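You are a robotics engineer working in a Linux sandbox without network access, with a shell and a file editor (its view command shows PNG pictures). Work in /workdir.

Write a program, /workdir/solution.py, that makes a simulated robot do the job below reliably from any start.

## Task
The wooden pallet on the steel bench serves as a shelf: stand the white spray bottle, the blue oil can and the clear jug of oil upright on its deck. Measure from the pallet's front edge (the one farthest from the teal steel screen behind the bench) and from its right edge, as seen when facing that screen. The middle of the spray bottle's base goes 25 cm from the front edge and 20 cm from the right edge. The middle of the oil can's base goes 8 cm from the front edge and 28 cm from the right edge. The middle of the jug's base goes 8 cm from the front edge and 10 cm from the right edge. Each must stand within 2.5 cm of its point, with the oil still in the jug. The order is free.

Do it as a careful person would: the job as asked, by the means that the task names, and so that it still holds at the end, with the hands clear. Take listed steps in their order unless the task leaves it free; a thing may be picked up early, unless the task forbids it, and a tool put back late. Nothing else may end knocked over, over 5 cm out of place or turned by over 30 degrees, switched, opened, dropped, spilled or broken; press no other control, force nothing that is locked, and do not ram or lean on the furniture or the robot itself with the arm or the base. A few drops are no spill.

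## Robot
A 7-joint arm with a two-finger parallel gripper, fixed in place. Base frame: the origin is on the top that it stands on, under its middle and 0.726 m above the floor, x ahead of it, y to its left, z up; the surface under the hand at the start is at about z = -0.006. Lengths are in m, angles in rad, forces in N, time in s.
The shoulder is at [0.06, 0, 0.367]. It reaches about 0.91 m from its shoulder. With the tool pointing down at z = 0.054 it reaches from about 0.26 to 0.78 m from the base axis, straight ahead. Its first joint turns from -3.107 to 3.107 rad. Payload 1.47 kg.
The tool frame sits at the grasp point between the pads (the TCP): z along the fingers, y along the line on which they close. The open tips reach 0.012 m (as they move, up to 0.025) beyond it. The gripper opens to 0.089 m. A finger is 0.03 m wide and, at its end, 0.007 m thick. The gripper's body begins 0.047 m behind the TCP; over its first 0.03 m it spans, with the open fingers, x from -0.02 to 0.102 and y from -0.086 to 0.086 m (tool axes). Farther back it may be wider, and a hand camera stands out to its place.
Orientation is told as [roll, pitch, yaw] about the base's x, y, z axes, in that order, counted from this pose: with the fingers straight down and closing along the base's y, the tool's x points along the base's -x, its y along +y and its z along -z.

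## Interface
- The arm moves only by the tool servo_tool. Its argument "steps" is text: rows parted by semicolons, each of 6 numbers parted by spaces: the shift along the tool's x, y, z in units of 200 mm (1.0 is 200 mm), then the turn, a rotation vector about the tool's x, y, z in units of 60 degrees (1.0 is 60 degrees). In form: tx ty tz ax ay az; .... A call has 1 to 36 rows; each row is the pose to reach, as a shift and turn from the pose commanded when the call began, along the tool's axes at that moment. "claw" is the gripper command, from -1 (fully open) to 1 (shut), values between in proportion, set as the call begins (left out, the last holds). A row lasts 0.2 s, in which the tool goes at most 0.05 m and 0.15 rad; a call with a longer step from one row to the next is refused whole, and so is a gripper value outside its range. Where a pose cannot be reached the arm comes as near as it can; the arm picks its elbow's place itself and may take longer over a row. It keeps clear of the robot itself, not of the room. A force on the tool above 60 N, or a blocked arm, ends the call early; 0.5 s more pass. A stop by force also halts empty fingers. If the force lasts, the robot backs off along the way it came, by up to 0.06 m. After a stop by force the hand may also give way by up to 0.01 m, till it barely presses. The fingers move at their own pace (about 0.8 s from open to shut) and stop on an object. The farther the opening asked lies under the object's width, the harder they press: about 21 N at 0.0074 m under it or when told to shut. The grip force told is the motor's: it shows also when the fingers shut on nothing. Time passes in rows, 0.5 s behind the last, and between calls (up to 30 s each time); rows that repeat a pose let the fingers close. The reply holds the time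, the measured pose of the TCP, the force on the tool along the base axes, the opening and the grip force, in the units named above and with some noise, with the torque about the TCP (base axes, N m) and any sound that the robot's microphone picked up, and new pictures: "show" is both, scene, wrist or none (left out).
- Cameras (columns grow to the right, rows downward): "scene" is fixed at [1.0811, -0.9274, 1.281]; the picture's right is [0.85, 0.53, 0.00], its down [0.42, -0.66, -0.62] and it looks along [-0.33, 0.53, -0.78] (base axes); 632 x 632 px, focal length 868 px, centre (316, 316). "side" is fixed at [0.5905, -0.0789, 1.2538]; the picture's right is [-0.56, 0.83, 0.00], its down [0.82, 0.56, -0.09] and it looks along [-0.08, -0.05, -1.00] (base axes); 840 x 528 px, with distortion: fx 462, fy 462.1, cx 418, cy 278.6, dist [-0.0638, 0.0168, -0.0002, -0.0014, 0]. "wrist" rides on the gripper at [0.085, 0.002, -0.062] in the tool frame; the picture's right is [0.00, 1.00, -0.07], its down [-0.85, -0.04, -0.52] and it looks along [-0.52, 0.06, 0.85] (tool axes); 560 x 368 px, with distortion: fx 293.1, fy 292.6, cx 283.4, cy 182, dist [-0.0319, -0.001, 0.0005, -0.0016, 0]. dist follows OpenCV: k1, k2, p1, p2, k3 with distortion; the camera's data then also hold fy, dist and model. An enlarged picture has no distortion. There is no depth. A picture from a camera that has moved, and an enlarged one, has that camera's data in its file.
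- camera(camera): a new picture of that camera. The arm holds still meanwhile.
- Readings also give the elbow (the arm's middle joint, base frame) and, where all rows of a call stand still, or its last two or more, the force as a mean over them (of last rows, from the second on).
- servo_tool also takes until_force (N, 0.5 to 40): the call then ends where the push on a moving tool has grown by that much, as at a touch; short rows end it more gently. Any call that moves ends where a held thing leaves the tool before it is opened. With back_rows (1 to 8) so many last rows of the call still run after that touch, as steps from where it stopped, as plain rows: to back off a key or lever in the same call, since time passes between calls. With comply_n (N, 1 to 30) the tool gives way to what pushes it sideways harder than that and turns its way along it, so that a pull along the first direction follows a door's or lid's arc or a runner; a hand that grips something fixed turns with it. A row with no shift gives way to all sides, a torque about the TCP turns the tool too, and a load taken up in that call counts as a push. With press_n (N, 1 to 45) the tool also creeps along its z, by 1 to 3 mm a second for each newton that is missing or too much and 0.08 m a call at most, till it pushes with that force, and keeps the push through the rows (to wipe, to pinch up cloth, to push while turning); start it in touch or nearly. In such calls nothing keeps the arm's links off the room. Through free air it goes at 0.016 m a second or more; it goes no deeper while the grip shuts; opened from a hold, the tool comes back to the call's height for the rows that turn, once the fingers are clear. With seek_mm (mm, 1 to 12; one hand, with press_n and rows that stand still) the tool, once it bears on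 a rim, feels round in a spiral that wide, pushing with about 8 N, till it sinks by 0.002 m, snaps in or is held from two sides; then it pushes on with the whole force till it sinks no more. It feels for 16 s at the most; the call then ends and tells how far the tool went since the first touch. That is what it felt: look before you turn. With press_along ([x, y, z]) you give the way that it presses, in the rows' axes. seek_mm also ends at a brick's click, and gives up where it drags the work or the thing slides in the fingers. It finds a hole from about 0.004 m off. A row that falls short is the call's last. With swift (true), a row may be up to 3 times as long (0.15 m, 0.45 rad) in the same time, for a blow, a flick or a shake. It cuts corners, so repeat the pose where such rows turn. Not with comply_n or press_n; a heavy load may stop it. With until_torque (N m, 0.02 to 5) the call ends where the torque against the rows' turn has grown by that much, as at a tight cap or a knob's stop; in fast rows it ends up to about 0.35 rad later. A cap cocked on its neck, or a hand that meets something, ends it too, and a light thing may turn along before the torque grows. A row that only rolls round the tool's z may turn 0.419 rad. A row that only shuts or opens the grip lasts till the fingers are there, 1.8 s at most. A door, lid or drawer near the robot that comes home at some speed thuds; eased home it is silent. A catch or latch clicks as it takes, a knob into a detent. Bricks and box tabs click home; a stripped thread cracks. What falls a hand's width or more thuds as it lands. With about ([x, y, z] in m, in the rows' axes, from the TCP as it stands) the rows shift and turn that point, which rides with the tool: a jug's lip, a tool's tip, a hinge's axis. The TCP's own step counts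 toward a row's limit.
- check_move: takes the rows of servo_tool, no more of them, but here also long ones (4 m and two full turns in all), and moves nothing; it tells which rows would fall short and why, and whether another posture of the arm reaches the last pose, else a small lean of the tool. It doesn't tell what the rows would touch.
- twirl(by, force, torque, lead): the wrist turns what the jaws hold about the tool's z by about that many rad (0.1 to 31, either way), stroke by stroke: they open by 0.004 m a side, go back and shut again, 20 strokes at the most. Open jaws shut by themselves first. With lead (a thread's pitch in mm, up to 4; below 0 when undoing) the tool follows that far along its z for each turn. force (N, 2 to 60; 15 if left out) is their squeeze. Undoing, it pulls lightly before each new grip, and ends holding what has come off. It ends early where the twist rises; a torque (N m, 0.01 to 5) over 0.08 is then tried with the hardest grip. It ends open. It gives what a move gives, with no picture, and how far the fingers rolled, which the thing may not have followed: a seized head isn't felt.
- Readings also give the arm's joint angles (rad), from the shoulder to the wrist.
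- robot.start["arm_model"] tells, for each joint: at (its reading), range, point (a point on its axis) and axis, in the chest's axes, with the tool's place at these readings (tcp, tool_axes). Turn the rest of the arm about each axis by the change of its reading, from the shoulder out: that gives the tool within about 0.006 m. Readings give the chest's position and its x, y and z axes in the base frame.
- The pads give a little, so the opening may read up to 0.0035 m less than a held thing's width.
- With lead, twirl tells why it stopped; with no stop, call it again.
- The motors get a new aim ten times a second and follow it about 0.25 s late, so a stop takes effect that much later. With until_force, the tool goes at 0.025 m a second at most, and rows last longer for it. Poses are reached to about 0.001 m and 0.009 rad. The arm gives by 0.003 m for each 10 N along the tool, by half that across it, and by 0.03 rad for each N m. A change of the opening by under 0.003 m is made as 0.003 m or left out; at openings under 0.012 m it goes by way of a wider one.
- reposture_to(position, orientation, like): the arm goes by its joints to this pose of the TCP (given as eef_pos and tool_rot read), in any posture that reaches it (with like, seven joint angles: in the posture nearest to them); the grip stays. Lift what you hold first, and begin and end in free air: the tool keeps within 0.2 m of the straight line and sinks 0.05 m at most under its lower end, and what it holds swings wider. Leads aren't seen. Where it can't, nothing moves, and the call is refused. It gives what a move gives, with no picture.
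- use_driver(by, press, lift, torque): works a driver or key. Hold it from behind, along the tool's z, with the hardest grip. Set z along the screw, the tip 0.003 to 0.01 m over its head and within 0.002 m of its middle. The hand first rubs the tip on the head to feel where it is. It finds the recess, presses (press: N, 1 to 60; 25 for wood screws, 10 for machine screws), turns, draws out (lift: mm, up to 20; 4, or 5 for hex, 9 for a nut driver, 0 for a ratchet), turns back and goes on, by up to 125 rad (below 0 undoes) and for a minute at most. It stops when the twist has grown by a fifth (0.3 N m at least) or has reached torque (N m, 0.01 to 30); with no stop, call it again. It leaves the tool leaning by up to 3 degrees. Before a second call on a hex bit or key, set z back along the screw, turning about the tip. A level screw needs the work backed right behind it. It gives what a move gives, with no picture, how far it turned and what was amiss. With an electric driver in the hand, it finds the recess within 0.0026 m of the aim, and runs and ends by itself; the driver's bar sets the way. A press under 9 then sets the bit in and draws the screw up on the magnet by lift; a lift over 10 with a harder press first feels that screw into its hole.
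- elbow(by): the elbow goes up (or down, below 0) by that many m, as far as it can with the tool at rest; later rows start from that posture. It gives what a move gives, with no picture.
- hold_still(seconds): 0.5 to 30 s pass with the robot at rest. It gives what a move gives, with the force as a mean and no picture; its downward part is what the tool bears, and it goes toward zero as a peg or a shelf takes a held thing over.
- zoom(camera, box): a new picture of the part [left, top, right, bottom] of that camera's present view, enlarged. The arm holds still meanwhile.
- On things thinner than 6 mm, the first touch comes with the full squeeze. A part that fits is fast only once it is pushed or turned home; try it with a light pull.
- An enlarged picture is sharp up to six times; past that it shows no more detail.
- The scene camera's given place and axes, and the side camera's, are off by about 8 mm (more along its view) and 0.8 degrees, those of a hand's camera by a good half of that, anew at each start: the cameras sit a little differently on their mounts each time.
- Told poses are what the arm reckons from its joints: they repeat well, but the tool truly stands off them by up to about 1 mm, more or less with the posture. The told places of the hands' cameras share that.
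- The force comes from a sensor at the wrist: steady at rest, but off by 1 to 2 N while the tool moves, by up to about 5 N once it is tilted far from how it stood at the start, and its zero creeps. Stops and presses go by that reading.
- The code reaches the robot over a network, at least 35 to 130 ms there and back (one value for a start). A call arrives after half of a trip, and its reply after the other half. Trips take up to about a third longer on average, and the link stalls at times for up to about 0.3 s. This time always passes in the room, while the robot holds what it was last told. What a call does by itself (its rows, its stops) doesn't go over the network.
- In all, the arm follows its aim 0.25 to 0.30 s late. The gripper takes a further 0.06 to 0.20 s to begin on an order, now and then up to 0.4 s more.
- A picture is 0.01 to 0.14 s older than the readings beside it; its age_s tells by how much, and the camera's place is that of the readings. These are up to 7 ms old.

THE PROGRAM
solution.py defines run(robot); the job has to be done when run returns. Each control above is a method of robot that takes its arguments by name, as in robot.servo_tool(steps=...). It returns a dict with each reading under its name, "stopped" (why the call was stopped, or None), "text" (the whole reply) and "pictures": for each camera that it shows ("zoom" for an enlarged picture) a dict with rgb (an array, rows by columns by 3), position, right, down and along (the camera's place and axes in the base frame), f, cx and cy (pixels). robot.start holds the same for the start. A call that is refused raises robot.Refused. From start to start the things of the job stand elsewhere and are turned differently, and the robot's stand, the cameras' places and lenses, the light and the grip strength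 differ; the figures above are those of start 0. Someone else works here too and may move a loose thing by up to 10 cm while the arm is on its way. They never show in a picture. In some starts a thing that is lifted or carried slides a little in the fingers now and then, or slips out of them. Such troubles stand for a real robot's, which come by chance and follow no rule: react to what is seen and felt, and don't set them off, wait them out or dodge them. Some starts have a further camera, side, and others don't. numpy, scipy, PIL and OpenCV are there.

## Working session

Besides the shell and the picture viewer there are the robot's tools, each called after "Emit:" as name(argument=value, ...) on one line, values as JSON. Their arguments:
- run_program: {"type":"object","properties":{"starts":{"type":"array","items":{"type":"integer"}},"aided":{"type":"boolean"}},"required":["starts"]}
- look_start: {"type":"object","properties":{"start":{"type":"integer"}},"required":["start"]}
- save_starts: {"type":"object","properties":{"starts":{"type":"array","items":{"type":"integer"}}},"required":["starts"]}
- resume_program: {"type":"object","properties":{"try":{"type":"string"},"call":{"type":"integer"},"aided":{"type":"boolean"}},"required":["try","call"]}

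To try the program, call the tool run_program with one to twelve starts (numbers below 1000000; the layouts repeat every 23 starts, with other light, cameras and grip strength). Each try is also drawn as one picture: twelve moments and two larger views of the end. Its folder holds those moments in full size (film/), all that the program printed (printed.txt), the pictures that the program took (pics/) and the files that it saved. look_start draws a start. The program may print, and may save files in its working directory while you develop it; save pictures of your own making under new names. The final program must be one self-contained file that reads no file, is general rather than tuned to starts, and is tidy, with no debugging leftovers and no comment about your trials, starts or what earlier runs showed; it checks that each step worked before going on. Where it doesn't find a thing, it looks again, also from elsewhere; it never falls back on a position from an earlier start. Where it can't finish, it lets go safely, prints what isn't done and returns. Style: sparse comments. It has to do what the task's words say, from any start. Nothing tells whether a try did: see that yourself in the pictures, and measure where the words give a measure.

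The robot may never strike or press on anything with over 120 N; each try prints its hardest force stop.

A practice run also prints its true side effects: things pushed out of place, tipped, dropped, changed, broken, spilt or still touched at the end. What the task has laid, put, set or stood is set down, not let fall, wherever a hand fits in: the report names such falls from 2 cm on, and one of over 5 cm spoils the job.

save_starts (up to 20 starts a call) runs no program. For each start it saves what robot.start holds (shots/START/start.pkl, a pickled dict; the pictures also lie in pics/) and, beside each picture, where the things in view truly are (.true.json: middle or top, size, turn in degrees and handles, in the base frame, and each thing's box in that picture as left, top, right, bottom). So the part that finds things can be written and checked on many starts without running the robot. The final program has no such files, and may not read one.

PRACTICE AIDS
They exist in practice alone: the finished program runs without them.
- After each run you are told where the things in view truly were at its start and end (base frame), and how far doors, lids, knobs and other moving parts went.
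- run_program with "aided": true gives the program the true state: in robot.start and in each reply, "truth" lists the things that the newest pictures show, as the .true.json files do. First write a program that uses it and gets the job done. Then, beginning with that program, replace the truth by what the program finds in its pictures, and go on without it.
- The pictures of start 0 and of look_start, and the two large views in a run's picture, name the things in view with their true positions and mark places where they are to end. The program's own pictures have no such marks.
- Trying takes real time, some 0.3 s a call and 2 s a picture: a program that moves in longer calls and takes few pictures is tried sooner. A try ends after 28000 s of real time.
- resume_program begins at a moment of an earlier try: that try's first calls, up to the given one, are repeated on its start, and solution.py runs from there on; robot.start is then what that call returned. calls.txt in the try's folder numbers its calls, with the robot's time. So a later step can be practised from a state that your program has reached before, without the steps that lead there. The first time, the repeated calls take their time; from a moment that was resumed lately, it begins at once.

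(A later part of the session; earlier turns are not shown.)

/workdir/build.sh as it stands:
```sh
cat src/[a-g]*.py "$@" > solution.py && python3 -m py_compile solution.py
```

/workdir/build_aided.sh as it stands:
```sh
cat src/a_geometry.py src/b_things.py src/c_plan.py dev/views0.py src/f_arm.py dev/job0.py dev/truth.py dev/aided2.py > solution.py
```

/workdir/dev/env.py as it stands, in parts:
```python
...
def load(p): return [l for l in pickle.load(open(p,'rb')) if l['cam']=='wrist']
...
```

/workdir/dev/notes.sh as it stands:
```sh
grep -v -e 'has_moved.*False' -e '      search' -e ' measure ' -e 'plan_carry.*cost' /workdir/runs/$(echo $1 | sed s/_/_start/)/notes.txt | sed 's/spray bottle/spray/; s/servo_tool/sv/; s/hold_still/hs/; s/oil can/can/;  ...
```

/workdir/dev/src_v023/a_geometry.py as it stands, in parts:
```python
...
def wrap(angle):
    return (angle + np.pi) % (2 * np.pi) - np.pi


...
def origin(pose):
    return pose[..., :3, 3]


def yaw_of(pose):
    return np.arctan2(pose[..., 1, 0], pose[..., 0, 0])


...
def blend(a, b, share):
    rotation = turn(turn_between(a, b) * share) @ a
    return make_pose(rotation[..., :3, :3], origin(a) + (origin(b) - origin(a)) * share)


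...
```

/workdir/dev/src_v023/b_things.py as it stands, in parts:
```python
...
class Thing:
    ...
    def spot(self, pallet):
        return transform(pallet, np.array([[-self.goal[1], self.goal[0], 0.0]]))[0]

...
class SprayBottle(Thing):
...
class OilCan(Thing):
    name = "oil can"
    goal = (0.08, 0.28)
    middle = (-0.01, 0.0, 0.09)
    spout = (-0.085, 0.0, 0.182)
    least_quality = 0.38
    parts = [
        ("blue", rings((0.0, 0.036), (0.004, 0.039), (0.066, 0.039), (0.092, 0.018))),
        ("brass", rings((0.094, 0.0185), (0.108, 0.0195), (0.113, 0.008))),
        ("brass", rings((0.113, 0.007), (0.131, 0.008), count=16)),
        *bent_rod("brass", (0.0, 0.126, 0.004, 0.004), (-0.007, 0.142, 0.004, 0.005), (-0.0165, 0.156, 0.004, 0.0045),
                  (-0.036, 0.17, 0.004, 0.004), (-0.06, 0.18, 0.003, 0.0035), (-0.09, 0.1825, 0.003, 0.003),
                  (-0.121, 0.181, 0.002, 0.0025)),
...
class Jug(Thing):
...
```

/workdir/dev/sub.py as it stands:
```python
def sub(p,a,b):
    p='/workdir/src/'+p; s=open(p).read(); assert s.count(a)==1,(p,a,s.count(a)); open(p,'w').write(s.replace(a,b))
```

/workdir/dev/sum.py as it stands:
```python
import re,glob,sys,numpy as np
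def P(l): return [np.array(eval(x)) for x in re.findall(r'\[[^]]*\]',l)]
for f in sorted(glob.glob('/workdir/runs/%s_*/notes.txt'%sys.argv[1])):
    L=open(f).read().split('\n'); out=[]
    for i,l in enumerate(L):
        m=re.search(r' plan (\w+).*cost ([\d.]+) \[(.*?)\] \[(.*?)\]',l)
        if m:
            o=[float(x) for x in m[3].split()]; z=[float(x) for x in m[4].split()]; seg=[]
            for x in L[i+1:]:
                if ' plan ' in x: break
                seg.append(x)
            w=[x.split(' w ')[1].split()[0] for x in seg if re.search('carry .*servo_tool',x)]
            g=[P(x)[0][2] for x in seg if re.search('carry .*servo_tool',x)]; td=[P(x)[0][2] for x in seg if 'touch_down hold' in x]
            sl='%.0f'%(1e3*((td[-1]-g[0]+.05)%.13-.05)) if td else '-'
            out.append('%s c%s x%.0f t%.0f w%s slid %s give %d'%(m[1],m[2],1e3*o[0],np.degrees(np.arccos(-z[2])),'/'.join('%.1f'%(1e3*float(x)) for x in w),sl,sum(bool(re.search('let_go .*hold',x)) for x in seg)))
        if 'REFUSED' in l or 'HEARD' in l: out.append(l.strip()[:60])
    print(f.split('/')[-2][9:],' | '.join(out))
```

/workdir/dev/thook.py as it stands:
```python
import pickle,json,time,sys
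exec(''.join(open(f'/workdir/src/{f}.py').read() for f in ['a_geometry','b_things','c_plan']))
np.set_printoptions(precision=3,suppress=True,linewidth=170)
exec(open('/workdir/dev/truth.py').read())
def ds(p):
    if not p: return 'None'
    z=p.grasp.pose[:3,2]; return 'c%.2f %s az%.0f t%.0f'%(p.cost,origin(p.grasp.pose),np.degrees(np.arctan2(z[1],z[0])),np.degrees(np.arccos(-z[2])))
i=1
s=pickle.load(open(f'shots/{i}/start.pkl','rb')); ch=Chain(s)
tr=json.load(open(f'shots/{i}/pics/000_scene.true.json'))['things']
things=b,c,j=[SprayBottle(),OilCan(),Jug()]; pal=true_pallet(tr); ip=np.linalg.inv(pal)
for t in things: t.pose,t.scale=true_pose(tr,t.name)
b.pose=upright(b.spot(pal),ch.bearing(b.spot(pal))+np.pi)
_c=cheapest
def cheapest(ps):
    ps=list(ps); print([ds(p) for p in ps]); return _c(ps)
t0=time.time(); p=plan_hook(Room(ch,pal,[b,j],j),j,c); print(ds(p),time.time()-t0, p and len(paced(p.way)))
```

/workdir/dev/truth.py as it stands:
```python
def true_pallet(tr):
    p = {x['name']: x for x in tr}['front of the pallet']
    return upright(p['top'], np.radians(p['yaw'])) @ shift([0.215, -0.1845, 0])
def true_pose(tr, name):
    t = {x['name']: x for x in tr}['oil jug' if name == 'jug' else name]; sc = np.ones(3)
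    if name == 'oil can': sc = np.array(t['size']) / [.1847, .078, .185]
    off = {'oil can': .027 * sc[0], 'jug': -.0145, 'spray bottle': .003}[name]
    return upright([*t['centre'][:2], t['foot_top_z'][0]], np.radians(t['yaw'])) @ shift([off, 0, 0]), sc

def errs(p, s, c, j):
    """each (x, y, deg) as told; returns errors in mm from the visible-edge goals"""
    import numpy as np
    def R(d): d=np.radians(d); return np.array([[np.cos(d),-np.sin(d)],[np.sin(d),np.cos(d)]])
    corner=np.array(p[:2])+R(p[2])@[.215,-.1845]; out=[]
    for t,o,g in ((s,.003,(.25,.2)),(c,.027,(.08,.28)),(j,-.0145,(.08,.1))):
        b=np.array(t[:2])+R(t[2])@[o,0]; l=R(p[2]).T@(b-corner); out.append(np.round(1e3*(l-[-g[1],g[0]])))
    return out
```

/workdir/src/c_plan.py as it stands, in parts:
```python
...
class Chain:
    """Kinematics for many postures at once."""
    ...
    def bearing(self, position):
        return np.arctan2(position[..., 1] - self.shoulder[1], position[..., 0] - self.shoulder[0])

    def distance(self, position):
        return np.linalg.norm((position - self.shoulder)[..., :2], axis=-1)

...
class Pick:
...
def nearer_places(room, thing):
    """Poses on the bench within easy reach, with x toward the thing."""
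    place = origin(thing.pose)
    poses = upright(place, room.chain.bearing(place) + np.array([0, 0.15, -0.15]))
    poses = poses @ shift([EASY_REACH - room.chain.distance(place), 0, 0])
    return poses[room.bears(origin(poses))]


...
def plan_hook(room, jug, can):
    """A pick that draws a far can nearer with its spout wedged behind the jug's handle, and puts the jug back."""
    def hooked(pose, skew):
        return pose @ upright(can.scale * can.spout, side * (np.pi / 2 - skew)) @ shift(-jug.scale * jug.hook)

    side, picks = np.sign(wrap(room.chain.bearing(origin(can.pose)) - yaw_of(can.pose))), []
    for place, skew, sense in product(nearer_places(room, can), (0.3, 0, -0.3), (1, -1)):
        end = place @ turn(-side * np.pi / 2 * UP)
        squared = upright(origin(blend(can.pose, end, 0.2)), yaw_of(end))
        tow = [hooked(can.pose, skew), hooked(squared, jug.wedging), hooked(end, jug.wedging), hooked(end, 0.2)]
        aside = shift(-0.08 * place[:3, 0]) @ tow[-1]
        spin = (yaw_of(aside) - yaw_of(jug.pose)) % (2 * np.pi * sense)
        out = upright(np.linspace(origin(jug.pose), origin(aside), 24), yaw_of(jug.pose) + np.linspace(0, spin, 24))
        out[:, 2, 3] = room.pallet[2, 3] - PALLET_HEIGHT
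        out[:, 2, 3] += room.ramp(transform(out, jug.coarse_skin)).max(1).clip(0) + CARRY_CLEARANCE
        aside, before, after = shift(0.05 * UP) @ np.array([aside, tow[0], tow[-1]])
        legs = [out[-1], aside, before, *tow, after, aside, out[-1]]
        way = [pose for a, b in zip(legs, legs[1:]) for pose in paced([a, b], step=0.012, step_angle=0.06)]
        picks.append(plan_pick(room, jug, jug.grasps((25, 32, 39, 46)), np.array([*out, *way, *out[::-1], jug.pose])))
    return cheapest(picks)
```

```bash
cd /workdir && python3 - <<'E'
exec(open('dev/sub.py').read())
sub('b_things.py','''    wedging = 0.73  # the skew at which a rod jams in that gap
''','''    wedging = 0.5  # a rod jams in that gap at a little over this skew
''')
sub('b_things.py','spout = (-0.085, 0.0, 0.182)','spout = (-0.074, 0.0, 0.182)')
sub('c_plan.py','np.array([0, 0.15, -0.15]))\n    poses','np.array([0, 0.2, -0.2]))\n    poses')
sub('c_plan.py','(0.3, 0, -0.3), (1, -1)','(0.3, 0.1, -0.15), (1, -1)')
sub('c_plan.py','blend(can.pose, end, 0.2)','blend(can.pose, end, 0.3)')
sub('c_plan.py','hooked(end, 0.2)]','hooked(end, 0.1)]')
E
OMP_NUM_THREADS=1 python3 dev/thook2.py;OMP_NUM_THREADS=1 python3 dev/thook.py
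```

```text
166 [(0, 243, 54), (61, 8, 5), (63, 5, 3), (64, 3, 2), (65, 0, 3)]
166 [(0, 243, 54), (63, 3, 4), (65, 1, 2), (67, 0, 1)]
165 [(0, 243, 54), (64, 5, 3), (66, 0, 5)]
165 [(0, 243, 54), (55, 9, 4), (63, 4, 3), (64, 2, 2), (66, 1, 1), (92, 0, 0)]
167 [(0, 243, 54), (166, 0, 0)]
167 [(0, 243, 54), (63, 2, 5), (65, 1, 1), (67, 0, 1)]
170 [(0, 243, 54), (59, 9, 5), (63, 3, 4), (65, 2, 1), (67, 0, 2)]
170 [(0, 243, 54), (65, 8, 9), (67, 4, 4), (69, 2, 1), (70, 1, 1)]
168 [(0, 243, 54), (65, 3, 3), (66, 2, 1), (68, 0, 2)]
168 [(0, 243, 54), (65, 8, 8), (67, 3, 3), (68, 2, 1), (69, 1, 1)]
167 [(0, 243, 54), (66, 4, 2), (67, 2, 2), (165, 0, 2)]
167 [(0, 243, 54), (64, 5, 11), (66, 2, 3), (68, 1, 1)]
162 [(0, 243, 54), (62, 9, 5), (63, 4, 5), (64, 1, 3), (65, 0, 1)]
162 [(0, 243, 54), (49, 8, 4), (53, 4, 3), (55, 1, 3), (61, 0, 1)]
165 [(0, 243, 54), (65, 4, 6), (164, 0, 0)]
165 [(0, 243, 54), (50, 9, 4), (54, 3, 2), (56, 1, 2), (61, 0, 1)]
170 [(0, 243, 54), (84, 6, 3), (85, 4, 2), (169, 0, 0)]
170 [(0, 243, 54), (53, 4, 5), (56, 1, 3), (60, 0, 1)]
['None', 'None', 'None', 'None', 'None', 'None', 'None', 'None', 'None', 'None', 'None', 'None', 'None', 'None', 'None', 'None', 'None', 'None']
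['None', 'None', 'None', 'None', 'None', 'None', 'None', 'c3.17 [ 0.005 -0.058  0.136] az9 t46', 'None', 'c2.84 [ 0.005 -0.058  0.136] az9 t46', 'None', 'c2.96 [-0.015 -0.056  0.132] az-9 t39', 'None', 'None', 'None', 'None', 'None', 'None']
c2.84 [ 0.005 -0.058  0.136] az9 t46 8.280353546142578 129
```

```bash
cd /workdir && sh build.sh dev/trace.py && sh dev/notes.sh 023_1013 | tail -42 | head -36
```

```text
 415.8 touch_down hs [0.5141, 0.5549, 0.1531] w 0.0108 g 27.8 F [0.8, -0.2, -0.1] M [-0.02, -0.09, 0.09]
 417.4 let_go can sv [0.5141, 0.5549, 0.1531] w 0.04 g 0.1 F [0.4, -0.2, -0.2] M [0.01, -0.04, 0.05]
 419.4 let_go can sv [0.4593, 0.5287, 0.1537] w 0.04 g 0.1 F [1.0, -0.4, -0.1] M [-0.01, -0.01, 0.12]
 431.2 search can #55 -> at [ 0.504 0.572 -0.007] yaw 112 lean 0 s [1.06 1.03] q 0.78
 431.2 search can #55 -> at [ 0.504 0.572 -0.005] yaw 112 lean 0 s [1.05 1.04] q 0.88
 431.2 plan can #55 -> cost 2.25 [0.066 0.006 0.072] [ 0. -0.94 -0.342]
 440.6 approach can sv [0.4302, 0.6135, 0.0826] w 0.0884 g 0.0 F [0.6, -0.7, 0.0] M [0.01, 0.04, 0.12]
 443.6 approach can sv [0.4303, 0.6134, 0.0824] w 0.0164 g 0.2 F [0.8, -0.5, -0.1] M [0.02, 0.03, 0.11]
 446.2 approach can sv [0.474, 0.6302, 0.0654] w 0.0164 g 0.0 F [0.4, -0.5, -0.1] M [0.02, 0.01, 0.08]
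 448.1 carry can hs [0.4738, 0.6303, 0.0656] w 0.0164 g 0.1 F [0.7, -0.3, -0.2] M [0.01, 0.0, 0.06]
 449.7 carry can sv [0.4738, 0.6303, 0.0656] w 0.0036 g 25.6 F [0.3, -0.1, -0.1] M [-0.07, -0.02, 0.06]
 453.3 carry can sv [0.7111, 0.4006, 0.2255] w 0.0036 g 25.6 F [0.5, -0.1, -2.1] M [0.13, 0.02, 0.01]
 454.4 carry can hs [0.7101, 0.4006, 0.2251] w 0.0036 g 25.4 F [0.6, -0.4, -2.0] M [0.14, 0.03, 0.04]
 455.5 touch_down hs [0.7101, 0.4006, 0.2249] w 0.0036 g 24.8 F [0.4, -0.3, -2.1] M [0.15, 0.02, 0.04]
 457.9 STOPPED stopped in row 9: the force on the tool changed by as much as was asked; the commanded pos
 457.9 touch_down sv [0.7112, 0.4014, 0.1978] w 0.0036 g 25.6 F [1.3, -0.5, 0.3] M [0.01, -0.03, 0.08]
 459.0 touch_down hs [0.7104, 0.4011, 0.1978] w 0.0036 g 26.0 F [1.1, -0.3, 0.0] M [-0.01, -0.08, 0.08]
 460.6 let_go can sv [0.7104, 0.4011, 0.1978] w 0.016 g 0.0 F [0.6, -0.5, -0.2] M [0.02, 0.0, 0.06]
 461.4 let_go can sv [0.7105, 0.4011, 0.1922] w 0.016 g 0.0 F [0.8, -0.1, 0.0] M [0.0, 0.03, 0.0]
 462.4 let_go can hs [0.7105, 0.4011, 0.1925] w 0.016 g 0.0 F [0.6, -0.1, 0.0] M [0.0, 0.03, 0.01]
 464.2 let_go can sv [0.6635, 0.4038, 0.2097] w 0.016 g 0.2 F [0.5, -0.4, -0.1] M [0.01, 0.01, 0.06]
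 475.9 search can #60 -> at [0.711 0.336 0.123] yaw 87 lean 0 s [1.06 1.03] q 0.65
 475.9 search can #60 -> at [0.711 0.337 0.124] yaw 87 lean 1 s [1.06 1.03] q 0.68
 475.9 plan jug #60 -> cost 0.84 [ 0.005 -0.057 0.119] [ 0.2 0.095 -0.975]
 487.4 approach jug sv [0.2992, 0.183, 0.1782] w 0.0888 g 0.1 F [0.7, -0.3, -0.1] M [0.03, 0.07, -0.02]
 490.7 approach jug sv [0.2984, 0.1828, 0.1786] w 0.0436 g 0.0 F [0.3, -0.4, 0.2] M [0.06, 0.04, -0.02]
 494.0 approach jug sv [0.2991, 0.1828, 0.1127] w 0.0436 g 0.1 F [0.4, -0.4, 0.0] M [0.05, 0.05, -0.02]
 496.0 carry jug hs [0.299, 0.1829, 0.1128] w 0.0436 g 0.1 F [0.4, -0.3, 0.3] M [0.04, 0.06, -0.02]
 497.8 carry jug sv [0.2989, 0.1829, 0.1126] w 0.006 g 27.7 F [0.3, 0.0, 0.0] M [0.28, 0.24, -0.01]
 502.2 carry jug sv [0.5524, 0.2498, 0.2722] w 0.0052 g 27.2 F [0.4, 0.1, -4.9] M [0.23, 0.17, -0.02]
 503.3 carry jug hs [0.5522, 0.2496, 0.2726] w 0.0052 g 26.9 F [0.5, -0.4, -5.1] M [0.27, 0.2, -0.02]
 504.4 touch_down hs [0.5522, 0.2496, 0.2726] w 0.0052 g 27.0 F [0.7, -0.2, -4.8] M [0.25, 0.22, -0.02]
 506.3 STOPPED stopped in row 7: the force on the tool changed by as much as was asked; the commanded pos
 506.3 touch_down sv [0.5535, 0.2507, 0.253] w 0.0052 g 26.9 F [-0.1, 0.0, -2.5] M [0.21, 0.11, -0.01]
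 507.4 touch_down hs [0.5526, 0.2497, 0.2531] w 0.0052 g 28.0 F [0.7, 0.4, -3.1] M [0.24, 0.05, 0.0]
 509.2 let_go jug sv [0.5527, 0.2497, 0.253] w 0.044 g 0.1 F [0.5, -0.2, -0.1] M [0.02, 0.07, -0.02]
```

Emit:
run_program(starts=[1036,1059,1082])

```text
start 1036: the program ran to its end; ended at 441 s after 192 calls; force stops 0; side effects: none; picture: runs/025_start1036/film.png
truly, at the start (base frame, m): spray bottle middle [0.257, 0.443, 0.13], turned -132.0 degrees; front of the pallet top [0.743, 0.215, 0.125], turned -134.0 degrees; oil can middle [0.637, 0.734, 0.092], turned -47.0 degrees; oil jug middle [0.331, 0.13, 0.067], turned -138.0 degrees; spray bottle trigger middle [0.282, 0.47, 0.22], turned to -0.0 degrees (shut 0.0, open 20.0)
truly, at the end (base frame, m): spray bottle middle [0.78, 0.158, 0.26], turned 142.0 degrees; front of the pallet top [0.743, 0.215, 0.125], turned -134.0 degrees; oil can middle [0.724, 0.309, 0.222], turned 120.0 degrees; oil jug middle [0.567, 0.196, 0.197], turned -154.0 degrees; spray bottle trigger middle [0.809, 0.135, 0.35], turned to -0.0 degrees (shut 0.0, open 20.0); lined carton right flap middle [0.897, 0.326, 0.232], turned to 256.0 degrees (shut 0.0, open 256.0); paper wrapper middle [0.844, 0.46, 0.16], its own corners [[0.824, 0.415, 0.162], [0.879, 0.492, 0.162], [0.865, 0.506, 0.154], [0.805, 0.432, 0.155]], 29% lying open; lined carton near flap middle [0.817, 0.586, 0.27], turned to 186.0 degrees (shut 0.0, open 186.0); paper wrapper middle [0.832, 0.471, 0.14], its own corners [[0.852, 0.516, 0.144], [0.795, 0.44, 0.144], [0.813, 0.424, 0.133], [0.871, 0.501, 0.135]], 30% lying open; paper wrapper middle [0.868, 0.443, 0.161], its own corners [[0.889, 0.487, 0.166], [0.833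, 0.411, 0.165], [0.848, 0.397, 0.153], [0.907, 0.472, 0.152]], 28% lying open; paper wrapper middle [0.858, 0.45, 0.14], its own corners [[0.838, 0.404, 0.145], [0.896, 0.481, 0.144], [0.878, 0.496, 0.133], [0.82, 0.419, 0.135]], 29% lying open; paper wrapper middle [0.881, 0.433, 0.14], its own corners [[0.901, 0.478, 0.144], [0.844, 0.402, 0.144], [0.862, 0.386, 0.133], [0.92, 0.463, 0.135]], 28% lying open; paper wrapper middle [0.916, 0.404, 0.161], its own corners [[0.897, 0.359, 0.163], [0.951, 0.436, 0.163], [0.937, 0.45, 0.155], [0.877, 0.375, 0.155]], 28% lying open; paper wrapper middle [0.906, 0.413, 0.14], its own corners [[0.885, 0.368, 0.146], [0.942, 0.444, 0.145], [0.926, 0.458, 0.133], [0.868, 0.382, 0.133]], 29% lying open; loose paper wrapper middle [0.631, 0.447, 0.004], its own corners [[0.646, 0.494, 0.0], [0.595, 0.412, -0.001], [0.625, 0.394, -0.005], [0.676, 0.476, -0.003]], 38% lying open; paper wrapper middle [0.941, 0.386, 0.16], its own corners [[0.961, 0.431, 0.164], [0.905, 0.355, 0.163], [0.919, 0.341, 0.151], [0.98, 0.415, 0.152]], 29% lying open
truly, parts that move: spray bottle trigger turns from 0 (shut) to 20 (open) degrees: -0 at the start, -0 to -0 on the way, -0 at the end; flapped carton left flap turns from 0 (shut) to 130 (open) degrees: 130 at the start, 130 to 130 on the way, 130 at the end; flapped carton right flap turns from 0 (shut) to 178 (open) degrees: 178 at the start, 178 to 178 on the way, 178 at the end; lined carton right flap turns from 0 (shut) to 256 (open) degrees: 256 at the start, 256 to 256 on the way, 256 at the end; lined carton near flap turns from 0 (shut) to 186 (open) degrees: 186 at the start, 186 to 186 on the way, 186 at the end
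The spray bottle stands 1 mm from its point.
The oil can stands 2 mm from its point.
The jug stands 7 mm from its point.

start 1059: the program ran to its end; ended at 392 s after 179 calls; force stops 0; side effects: none; picture: runs/025_start1059/film.png
truly, at the start (base frame, m): spray bottle middle [0.257, 0.443, 0.13], turned -132.0 degrees; front of the pallet top [0.743, 0.215, 0.125], turned -134.0 degrees; oil can middle [0.637, 0.734, 0.092], turned -47.0 degrees; oil jug middle [0.331, 0.13, 0.067], turned -138.0 degrees; flapped carton left flap middle [0.387, -0.214, 0.124], turned to 130.0 degrees (shut 0.0, open 130.0); crumpled plastic bag middle [0.307, -0.294, 0.117]; rusty steel sleeve middle [0.454, -0.075, 0.088], turned -152.0 degrees; steel sleeve middle [0.525, -0.175, 0.058], turned -35.0 degrees; steel sleeve middle [0.519, -0.117, 0.054], turned -42.0 degrees; steel sleeve middle [0.483, -0.124, 0.047], turned -34.0 degrees; steel sleeve middle [0.563, -0.13, 0.06], turned -54.0 degrees; steel sleeve middle [0.469, -0.028, 0.085], turned -166.0 degrees; steel sleeve middle [0.421, -0.07, 0.061], turned 53.0 degrees; steel sleeve middle [0.527, -0.133, 0.036], turned -130.0 degrees; steel sleeve middle [0.44, -0.046, 0.062], turned -1.0 degrees; steel sleeve middle [0.539, -0.066, 0.06], turned -122.0 degrees
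truly, at the end (base frame, m): spray bottle middle [0.782, 0.157, 0.26], turned 144.0 degrees; front of the pallet top [0.743, 0.215, 0.125], turned -134.0 degrees; oil can middle [0.7, 0.362, 0.222], turned -68.0 degrees; oil jug middle [0.574, 0.196, 0.197], turned -150.0 degrees; lined carton right flap middle [0.897, 0.326, 0.232], turned to 256.0 degrees (shut 0.0, open 256.0); lined carton near flap middle [0.817, 0.586, 0.27], turned to 186.0 degrees (shut 0.0, open 186.0); paper wrapper middle [0.844, 0.461, 0.16], its own corners [[0.824, 0.415, 0.162], [0.879, 0.492, 0.162], [0.865, 0.506, 0.154], [0.804, 0.432, 0.155]], 29% lying open; paper wrapper middle [0.832, 0.471, 0.14], its own corners [[0.852, 0.516, 0.144], [0.795, 0.44, 0.144], [0.813, 0.424, 0.133], [0.871, 0.501, 0.135]], 30% lying open; paper wrapper middle [0.868, 0.443, 0.161], its own corners [[0.889, 0.487, 0.166], [0.833, 0.411, 0.165], [0.848, 0.397, 0.153], [0.907, 0.472, 0.152]], 28% lying open; paper wrapper middle [0.858, 0.45, 0.14], its own corners [[0.838, 0.404, 0.145], [0.896, 0.481, 0.144], [0.878, 0.496, 0.133], [0.82, 0.42, 0.135]], 29% lying open; paper wrapper middle [0.88, 0.433, 0.14], its own corners [[0.901, 0.478, 0.144], [0.843, 0.402, 0.144], [0.862, 0.386, 0.133], [0.92, 0.463, 0.135]], 28% lying open; paper wrapper middle [0.916, 0.404, 0.161], its own corners [[0.897, 0.359, 0.163], [0.951, 0.436, 0.163], [0.937, 0.45, 0.155], [0.877, 0.375, 0.155]], 28% lying open; paper wrapper middle [0.906, 0.413, 0.14], its own corners [[0.885, 0.368, 0.146], [0.942, 0.444, 0.145], [0.926, 0.458, 0.133], [0.868, 0.382, 0.133]], 29% lying open; loose paper wrapper middle [0.631, 0.447, 0.004], its own corners [[0.646, 0.494, 0.0], [0.595, 0.412, -0.001], [0.625, 0.394, -0.005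], [0.675, 0.476, -0.003]], 38% lying open; paper wrapper middle [0.941, 0.386, 0.16], its own corners [[0.961, 0.431, 0.164], [0.905, 0.355, 0.163], [0.919, 0.341, 0.151], [0.98, 0.415, 0.152]], 29% lying open; paper wrapper middle [0.893, 0.552, 0.141], its own corners [[0.912, 0.597, 0.143], [0.856, 0.52, 0.143], [0.875, 0.504, 0.134], [0.932, 0.581, 0.138]], 29% lying open
truly, parts that move: flapped carton left flap turns from 0 (shut) to 130 (open) degrees: 130 at the start, 130 to 130 on the way, 130 at the end; spray bottle trigger turns from 0 (shut) to 20 (open) degrees: -0 at the start, -0 to -0 on the way, -0 at the end; lined carton near flap turns from 0 (shut) to 186 (open) degrees: 186 at the start, 186 to 186 on the way, 186 at the end; lined carton right flap turns from 0 (shut) to 256 (open) degrees: 256 at the start, 256 to 256 on the way, 256 at the end; small carton near flap turns from 0 (shut) to 172 (open) degrees: 172 at the start, 172 to 172 on the way, 172 at the end
The spray bottle stands 1 mm from its point.
The oil can stands 1 mm from its point.
The jug stands 1 mm from its point.

start 1082: the program ran to its end; ended at 450 s after 203 calls; force stops 0; side effects: none; picture: runs/025_start1082/film.png
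truly, at the start (base frame, m): spray bottle middle [0.257, 0.443, 0.13], turned -132.0 degrees; front of the pallet top [0.743, 0.215, 0.125], turned -134.0 degrees; oil can middle [0.637, 0.734, 0.092], turned -47.0 degrees; oil jug middle [0.331, 0.13, 0.067], turned -138.0 degrees; steel sleeve middle [0.469, -0.028, 0.085], turned -166.0 degrees; steel sleeve middle [0.477, 0.03, 0.07], turned -1.0 degrees; steel sleeve middle [0.474, 0.058, 0.065], turned 52.0 degrees; rusty steel sleeve middle [0.454, -0.075, 0.088], turned -152.0 degrees; steel sleeve middle [0.522, -0.025, 0.076], turned -103.0 degrees; steel sleeve middle [0.472, -0.018, 0.063], turned -29.0 degrees; steel sleeve middle [0.44, -0.046, 0.062], turned -1.0 degrees; steel sleeve middle [0.437, 0.003, 0.046], turned -128.0 degrees
truly, at the end (base frame, m): spray bottle middle [0.782, 0.157, 0.26], turned 144.0 degrees; front of the pallet top [0.743, 0.215, 0.125], turned -134.0 degrees; oil can middle [0.704, 0.363, 0.222], turned -74.0 degrees; oil jug middle [0.573, 0.198, 0.197], turned -148.0 degrees; spray bottle trigger middle [0.811, 0.136, 0.35], turned to -0.0 degrees (shut 0.0, open 20.0); lined carton right flap middle [0.897, 0.326, 0.232], turned to 256.0 degrees (shut 0.0, open 256.0); paper wrapper middle [0.844, 0.46, 0.16], its own corners [[0.824, 0.415, 0.162], [0.879, 0.492, 0.162], [0.865, 0.506, 0.154], [0.805, 0.432, 0.155]], 29% lying open; lined carton near flap middle [0.817, 0.586, 0.27], turned to 186.0 degrees (shut 0.0, open 186.0); paper wrapper middle [0.832, 0.471, 0.14], its own corners [[0.852, 0.516, 0.144], [0.795, 0.44, 0.144], [0.813, 0.424, 0.133], [0.871, 0.501, 0.135]], 30% lying open; paper wrapper middle [0.868, 0.443, 0.161], its own corners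 [[0.889, 0.487, 0.166], [0.833, 0.411, 0.165], [0.848, 0.397, 0.153], [0.907, 0.472, 0.152]], 28% lying open; paper wrapper middle [0.881, 0.433, 0.14], its own corners [[0.901, 0.478, 0.144], [0.844, 0.402, 0.144], [0.862, 0.386, 0.133], [0.92, 0.463, 0.135]], 28% lying open; paper wrapper middle [0.916, 0.404, 0.161], its own corners [[0.897, 0.359, 0.163], [0.951, 0.436, 0.163], [0.937, 0.45, 0.155], [0.877, 0.375, 0.155]], 28% lying open; paper wrapper middle [0.906, 0.413, 0.14], its own corners [[0.885, 0.368, 0.146], [0.942, 0.444, 0.145], [0.926, 0.458, 0.133], [0.868, 0.382, 0.133]], 29% lying open; loose paper wrapper middle [0.631, 0.447, 0.004], its own corners [[0.646, 0.494, 0.0], [0.595, 0.412, -0.001], [0.625, 0.394, -0.005], [0.676, 0.476, -0.003]], 38% lying open; paper wrapper middle [0.941, 0.386, 0.16], its own corners [[0.961, 0.431, 0.164], [0.905, 0.355, 0.163], [0.919, 0.341, 0.151], [0.98, 0.415, 0.152]], 29% lying open; paper wrapper middle [0.955, 0.374, 0.141], its own corners [[0.934, 0.33, 0.146], [0.991, 0.406, 0.146], [0.975, 0.42, 0.132], [0.916, 0.344, 0.134]], 28% lying open
truly, parts that move: spray bottle trigger turns from 0 (shut) to 20 (open) degrees: -0 at the start, -0 to -0 on the way, -0 at the end; flapped carton left flap turns from 0 (shut) to 130 (open) degrees: 130 at the start, 130 to 130 on the way, 130 at the end; flapped carton right flap turns from 0 (shut) to 178 (open) degrees: 178 at the start, 178 to 178 on the way, 178 at the end; lined carton right flap turns from 0 (shut) to 256 (open) degrees: 256 at the start, 256 to 256 on the way, 256 at the end; lined carton near flap turns from 0 (shut) to 186 (open) degrees: 186 at the start, 186 to 186 on the way, 186 at the end
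The spray bottle stands 1 mm from its point.
The oil can stands 1 mm from its point.
The jug stands 2 mm from its point.
```

```bash
cd /workdir && python3 dev/sum.py 025; for r in 1036 1059 1082; do echo == $r; sh dev/notes.sh 025_$r | grep -e ' plan ' -e RAISED -e 'search can' -e HEARD -e REFUSED| grep -v -E 'q 0\.[0-3]' | cut -c1-120; done
```

```text
1036 spray c1.58 x1 t88 w32.5/31.9 slid 2 give 5 | oil c2.80 x5 t46 w8.4/7.3/7.3/7.3/6.7 slid 14 give 0 | oil c13.38 x-12 t76 w11.2/10.9 slid -18 give 0 | oil c2.47 x65 t50 w3.9/3.6 slid 4 give 1 | jug c0.96 x5 t13 w6.4/5.9 slid 4 give 0
1059 spray c1.59 x1 t88 w32.5/32.5 slid -0 give 5 | oil c2.77 x5 t46 w8.0/8.0/8.0/8.0/8.0 slid 0 give 0 | oil c4.77 x65 t50 w4.1/4.1 slid 0 give 1 | jug c1.01 x5 t13 w6.5/6.0 slid 0 give 0
1082 spray c1.58 x1 t88 w32.4/32.4 slid 0 give 5 | oil c2.79 x5 t46 w8.4/8.4/8.4/8.4/8.4 slid 0 give 0 | oil c11.94 x-14 t67 w12.0/11.6 slid 0 give 0 | oil c3.45 x65 t50 w4.0/4.0 slid -0 give 1 | jug c0.99 x5 t13 w6.0/6.0 slid -0 give 0
== 1036
 26.7 search can #8 -> at [ 0.66 0.715 -0.005] yaw -49 lean 0 s [1. 1.] q 0.46
 26.7 search can #8 -> at [ 0.652 0.708 -0.006] yaw -43 lean 5 s [1. 1.] q 0.53
 67.5 search can #12 -> at [ 0.657 0.712 -0.005] yaw -47 lean 0 s [1.05 1.04] q 0.84
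 67.5 search can #12 -> at [0.656 0.708 0.003] yaw -48 lean 2 s [1. 1.] q 0.62
 80.4 plan spray #14 -> cost 1.58 [0.001 0.003 0.205] [ 0.087 -0.996 -0.035]
 144.6 plan can #19 -> cost 2.80 [ 0.005 -0.058 0.136] [ 0.712 0.117 -0.693] ASIDE
 256.4 search can #26 -> at [0.659 0.656 0.034] yaw -66 lean 89 s [1.05 1.04] q 1.00
 268.0 search can #28 -> at [0.659 0.655 0.033] yaw -63 lean 89 s [1.05 1.04] q 0.70
 268.0 plan can #28 -> cost 13.38 [-0.012 0.004 0.16 ] [-0.3 -0.921 -0.249]
 323.2 search can #33 -> at [ 0.56 0.574 -0.005] yaw 172 lean 0 s [1.05 1.04] q 0.77
 323.2 search can #33 -> at [ 0.56 0.574 -0.005] yaw 172 lean 0 s [1.05 1.04] q 0.79
 323.2 plan can #33 -> cost 2.47 [0.065 0.005 0.069] [ 0. -0.766 -0.643]
 370.5 search can #38 -> at [0.71 0.334 0.125] yaw 119 lean 0 s [1.05 1.03] q 0.67
 370.5 search can #38 -> at [0.709 0.335 0.124] yaw 119 lean 1 s [1.05 1.04] q 0.65
 370.5 plan jug #38 -> cost 0.96 [ 0.005 -0.057 0.119] [ 0.2 0.095 -0.975]
 441.1 search can #47 -> at [0.709 0.334 0.125] yaw 119 lean 0 s [1.04 1.02] q 0.67
 441.1 search can #47 -> at [0.71 0.335 0.125] yaw 119 lean 0 s [1.05 1.03] q 0.68
== 1059
 26.6 search can #8 -> at [ 0.654 0.71 -0.004] yaw -44 lean 0 s [1. 1.] q 0.66
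 26.6 search can #8 -> at [ 0.653 0.711 -0.008] yaw -47 lean 5 s [1. 1.] q 0.77
 67.0 search can #12 -> at [ 0.658 0.713 -0.004] yaw -47 lean 0 s [1.03 1.05] q 0.67
 67.0 search can #12 -> at [ 0.658 0.71 -0.001] yaw -48 lean 2 s [1. 1.] q 0.58
 79.9 plan spray #14 -> cost 1.59 [0.001 0.003 0.205] [ 0.087 -0.996 -0.035]
 141.6 plan can #19 -> cost 2.77 [ 0.005 -0.058 0.134] [ 0.712 0.117 -0.693] ASIDE
 251.8 search can #26 -> None
 251.8 search can #26 -> None
 258.8 search can #28 -> at [ 0.548 0.523 -0.004] yaw -20 lean 0 s [1.03 1.05] q 0.95
 258.8 search can #28 -> at [ 0.549 0.523 -0.001] yaw -19 lean 0 s [1.03 1.05] q 0.98
 268.1 search can #30 -> at [ 0.548 0.524 -0.004] yaw -19 lean 0 s [1.05 1. ] q 0.65
 268.1 search can #30 -> at [0.549 0.523 0.003] yaw -20 lean 0 s [1.03 1.05] q 0.70
 268.1 plan can #30 -> cost 4.77 [ 0.065 -0.005 0.069] [ 0. 0.766 -0.643]
 320.6 search can #35 -> at [0.711 0.334 0.126] yaw -68 lean 0 s [1.04 1.02] q 0.77
 320.6 search can #35 -> at [0.711 0.335 0.125] yaw -68 lean 0 s [1.05 1. ] q 0.74
 320.6 plan jug #35 -> cost 1.01 [ 0.005 -0.056 0.119] [ 0.2 0.095 -0.975]
 391.3 search can #44 -> at [0.711 0.334 0.126] yaw -68 lean 0 s [1.04 1.03] q 0.77
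 391.3 search can #44 -> at [0.711 0.335 0.126] yaw -68 lean 0 s [1.04 1.02] q 0.77
== 1082
 24.6 search can #8 -> at [ 0.658 0.714 -0.006] yaw -44 lean 0 s [1. 1.] q 0.51
 24.6 search can #8 -> at [ 0.653 0.708 -0.003] yaw -45 lean 4 s [1. 1.] q 0.62
 65.6 search can #12 -> at [ 0.657 0.712 -0.006] yaw -47 lean 0 s [1.05 1.04] q 0.90
 65.6 search can #12 -> at [0.657 0.708 0.003] yaw -48 lean 2 s [1. 1.] q 0.61
 76.8 plan spray #14 -> cost 1.58 [0.001 0.003 0.206] [ 0.087 -0.996 -0.035]
 137.5 plan can #19 -> cost 2.79 [ 0.005 -0.058 0.136] [ 0.712 0.117 -0.693] ASIDE
 251.7 search can #26 -> None
 251.7 search can #26 -> None
 258.4 search can #28 -> at [ 0.56 0.524 -0.006] yaw -17 lean 0 s [1.05 1.04] q 0.95
 258.4 search can #28 -> at [ 0.561 0.524 -0.005] yaw -17 lean 1 s [1.05 1.04] q 0.98
 267.0 search can #30 -> at [ 0.56 0.524 -0.006] yaw -17 lean 0 s [1.05 1.04] q 0.87
 267.0 search can #30 -> at [ 0.56 0.524 -0.004] yaw -17 lean 0 s [1.05 1.04] q 0.91
 267.0 plan can #30 -> cost 11.94 [-0.014 -0.003 0.161] [ 0.321 0.866 -0.383] ASIDE
 327.5 search can #35 -> at [ 0.542 0.531 -0.006] yaw -24 lean 0 s [1.05 1.04] q 0.96
 327.5 search can #35 -> at [ 0.543 0.531 -0.006] yaw -24 lean 0 s [1.05 1.04] q 0.94
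 327.5 plan can #35 -> cost 3.45 [ 0.065 -0.005 0.069] [ 0. 0.766 -0.643]
 376.4 search can #40 -> at [0.711 0.335 0.124] yaw -74 lean 0 s [1.05 1.03] q 0.78
 376.4 search can #40 -> at [0.712 0.335 0.125] yaw -74 lean 0 s [1.05 1.04] q 0.79
 376.4 plan jug #40 -> cost 0.99 [ 0.005 -0.057 0.119] [ 0.2 0.095 -0.975]
 449.8 search can #49 -> at [0.711 0.335 0.124] yaw -74 lean 0 s [1.06 1.03] q 0.78
 449.8 search can #49 -> at [0.711 0.335 0.126] yaw -74 lean 0 s [1.05 1.03] q 0.80
```

View /workdir/runs/025_start1036/film.png

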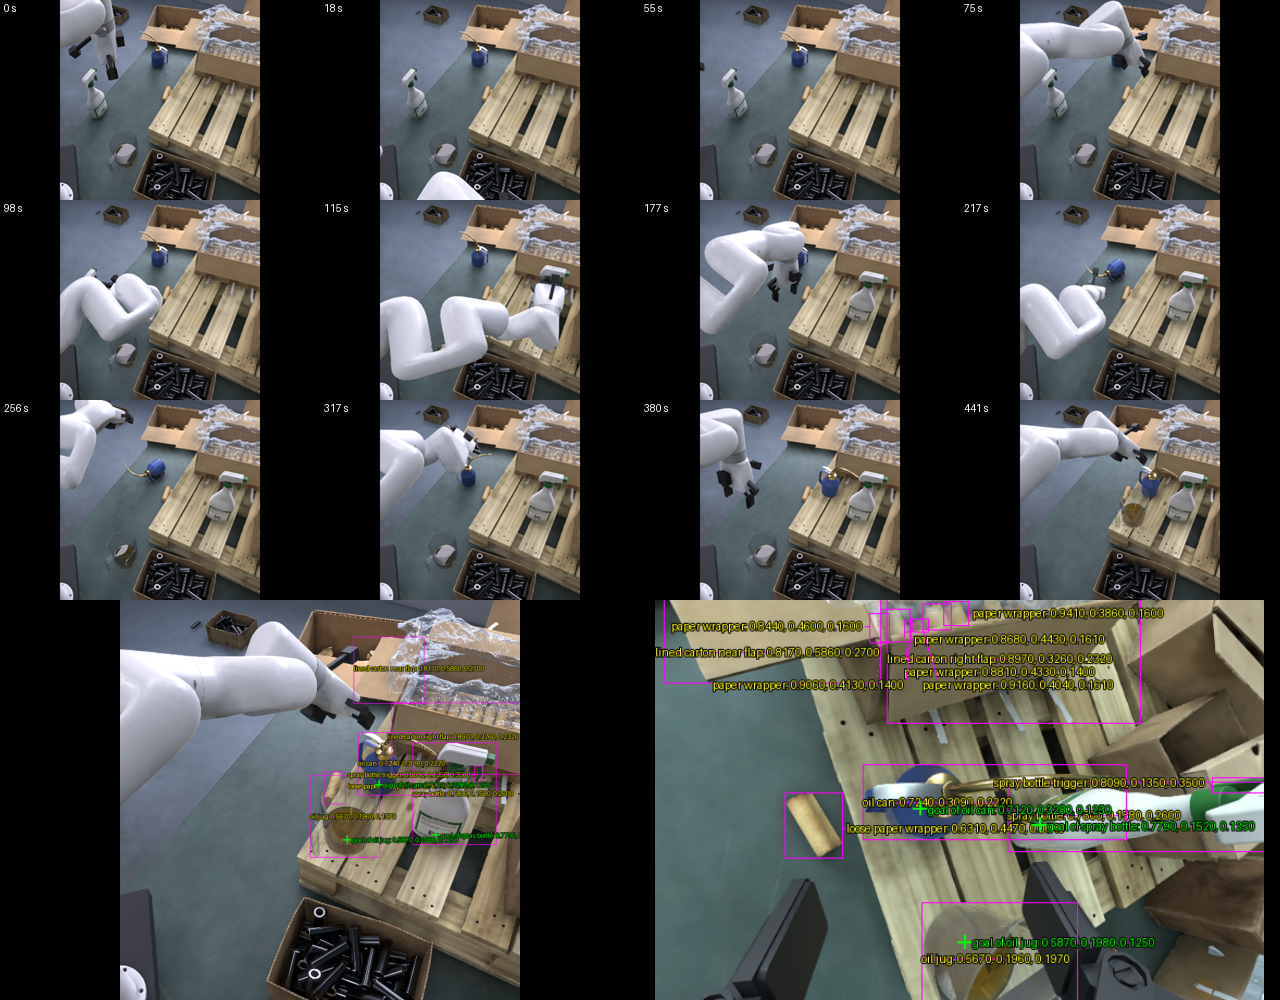

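```bash
cd /workdir && cp -r src dev/src_v025 && cat > dev/tdist.py <<'E'
import pickle,json,time,sys,glob
exec(''.join(open(f'/workdir/src/{f}.py').read() for f in ['a_geometry','b_things','c_plan']))
np.set_printoptions(precision=2,suppress=True,linewidth=170)
exec(open('/workdir/dev/truth.py').read())
things=[SprayBottle(),OilCan(),Jug()]; L=[]
for i in range(23):
    tr=[t for k in (i,i+23) for f in glob.glob(f'shots/{k}/pics/*.true.json') for t in json.load(open(f))['things']]
    s=pickle.load(open(f'shots/{i}/start.pkl','rb')); ch=Chain(s)
    try:
        pal=true_pallet(tr); ip=np.linalg.inv(pal); ps=[true_pose(tr,t.name) for t in things]
    except KeyError as e: print(i,'missing',e); continue
    L.append((pal,ps))
    print('%2d base'%i,origin(ip)[:2],'%4.0f'%np.degrees(yaw_of(ip)),*['| %s %4.0f d%.2f'%(origin(ip@p)[:2],np.degrees(yaw_of(ip@p)),ch.distance(origin(p))) for p,_ in ps],'canrel %.0f'%np.degrees(wrap(yaw_of(ps[1][0])-ch.bearing(origin(ps[1][0])))),'goal d',*['%.2f'%ch.distance(t.spot(pal)) for t in things])
pickle.dump(L,open('dev/layouts.pkl','wb'))
E
python3 dev/tdist.py
```

```text
 0 base [ 0.41 -0.23]  180 | [-0.16 -0.15]    4 d0.52 | [-0.47 -0.24]   87 d0.82 | [ 0.13 -0.29]   -2 d0.23 canrel -94 goal d 0.73 0.70 0.55
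 1 base [ 0.46 -0.2 ]  134 | [-0.04 -0.32]    2 d0.48 | [-0.51 -0.22]   87 d0.93 | [ 0.12 -0.05]   -4 d0.31 canrel -97 goal d 0.74 0.73 0.57
 2 base [ 0.54 -0.22]  142 | [ 0.21 -0.1 ]    1 d0.30 | [-0.16 -0.1 ]   93 d0.67 | [ 0.07 -0.28]    2 d0.43 canrel -79 goal d 0.82 0.82 0.65
 3 base [ 0.48 -0.22]  131 | [-0.04 -0.15]   -0 d0.48 | [-0.26 -0.15]   85 d0.70 | [ 0.13 -0.28]   -2 d0.33 canrel -93 goal d 0.77 0.76 0.60
 4 base [ 0.56 -0.23]  141 | [-0.07 -0.05]    3 d0.60 | [-0.09 -0.17]   92 d0.61 | [ 0.33 -0.12]    5 d0.20 canrel -85 goal d 0.84 0.84 0.67
 5 base [ 0.47 -0.2 ] -180 | [ 0.12 -0.33]   -1 d0.33 | [-0.24 -0.2 ]   92 d0.66 | [ 0.22 -0.21]    2 d0.20 canrel -88 goal d 0.76 0.75 0.58
 6 base [ 0.63 -0.17]  179 | [ 0.1  -0.23]   -2 d0.47 | [-0.04 -0.21]   86 d0.61 | [ 0.28 -0.1 ]   -1 d0.31 canrel -97 goal d 0.88 0.89 0.72
 7 base [ 0.59 -0.23]  134 | [ 0.18 -0.1 ]    5 d0.38 | [-0.09 -0.28]   87 d0.65 | [ 0.28 -0.23]   29 d0.27 canrel -102 goal d 0.87 0.87 0.70
 8 base [ 0.45 -0.24]  135 | [ 0.02 -0.11]   -4 d0.39 | [-0.16 -0.08]   85 d0.57 | [ 0.01 -0.24]   -1 d0.40 canrel -84 goal d 0.75 0.74 0.57
 9 base [ 0.55 -0.25]  137 | [ 0.   -0.21]   -1 d0.50 | [-0.2  -0.18]   95 d0.71 | [ 0.22 -0.08]    4 d0.31 canrel -83 goal d 0.84 0.83 0.67
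10 base [ 0.56 -0.21]  134 | [-0.03 -0.28]   -1 d0.56 | [-0.19 -0.09]   87 d0.71 | [ 0.18 -0.14]   -4 d0.34 canrel -87 goal d 0.82 0.83 0.66
11 base [ 0.49 -0.25] -180 | [ 0.12 -0.01]    0 d0.39 | [-0.03 -0.21]   86 d0.46 | [ 0.21 -0.3 ]   -6 d0.22 canrel -88 goal d 0.80 0.78 0.62
12 base [ 0.5  -0.23]  138 | [-0.14 -0.17]   -0 d0.60 | [-0.25 -0.27]   93 d0.71 | [ 0.03 -0.13]    6 d0.43 canrel -93 goal d 0.79 0.79 0.62
13 base [ 0.3  -0.22] -134 | [-0.32 -0.18]    1 d0.58 | [-0.52 -0.2 ]   84 d0.77 | [-0.14 -0.18]    4 d0.41 canrel -92 goal d 0.68 0.63 0.49
14 base [ 0.47 -0.25]  135 | [-0.12 -0.13]   -5 d0.55 | [-0.32 -0.25]   86 d0.75 | [-0.04 -0.31]   -2 d0.47 canrel -98 goal d 0.77 0.76 0.60
15 base [ 0.49 -0.26]  131 | [-0.07 -0.18]    5 d0.52 | [-0.34 -0.17]   85 d0.79 | [ 0.2  -0.05]   -6 d0.30 canrel -91 goal d 0.80 0.79 0.63
16 base [ 0.46 -0.26]  135 | [ 0.06 -0.06]   -3 d0.39 | [-0.35 -0.26]   89 d0.77 | [ 0.1  -0.18]   -1 d0.32 canrel -94 goal d 0.77 0.76 0.60
17 base [-0.23 -0.23]   97 | [-0.09 -0.03]   -0 d0.20 | [-0.59 -0.17]   95 d0.36 | [ 0.15 -0.14]   -0 d0.39 canrel -86 goal d 0.42 0.25 0.28
18 base [ 0.51 -0.24]  141 | [ 0.07 -0.19]   -4 d0.39 | [-0.15 -0.22]   89 d0.62 | [ 0.18 -0.07]   -6 d0.32 canrel -92 goal d 0.81 0.80 0.63
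19 base [ 0.38 -0.22] -135 | [-0.27 -0.26]    3 d0.60 | [-0.48 -0.18]   87 d0.82 | [-0.07 -0.09]   -1 d0.44 canrel -87 goal d 0.74 0.70 0.55
20 base [ 0.56 -0.25]  139 | [-0.12 -0.04]    1 d0.65 | [-0.27 -0.26]   92 d0.78 | [ 0.23 -0.1 ]   -3 d0.31 canrel -92 goal d 0.85 0.84 0.68
21 base [ 0.5  -0.22] -176 | [-0.18 -0.05]    0 d0.65 | [-0.37 -0.22]   94 d0.81 | [ 0.25 -0.25]   -2 d0.19 canrel -86 goal d 0.80 0.79 0.62
22 base [ 0.49 -0.21]  133 | [ 0.09 -0.31]   -4 d0.39 | [-0.26 -0.2 ]   96 d0.71 | [ 0.12 -0.07]   -6 d0.35 canrel -87 goal d 0.77 0.77 0.60
```

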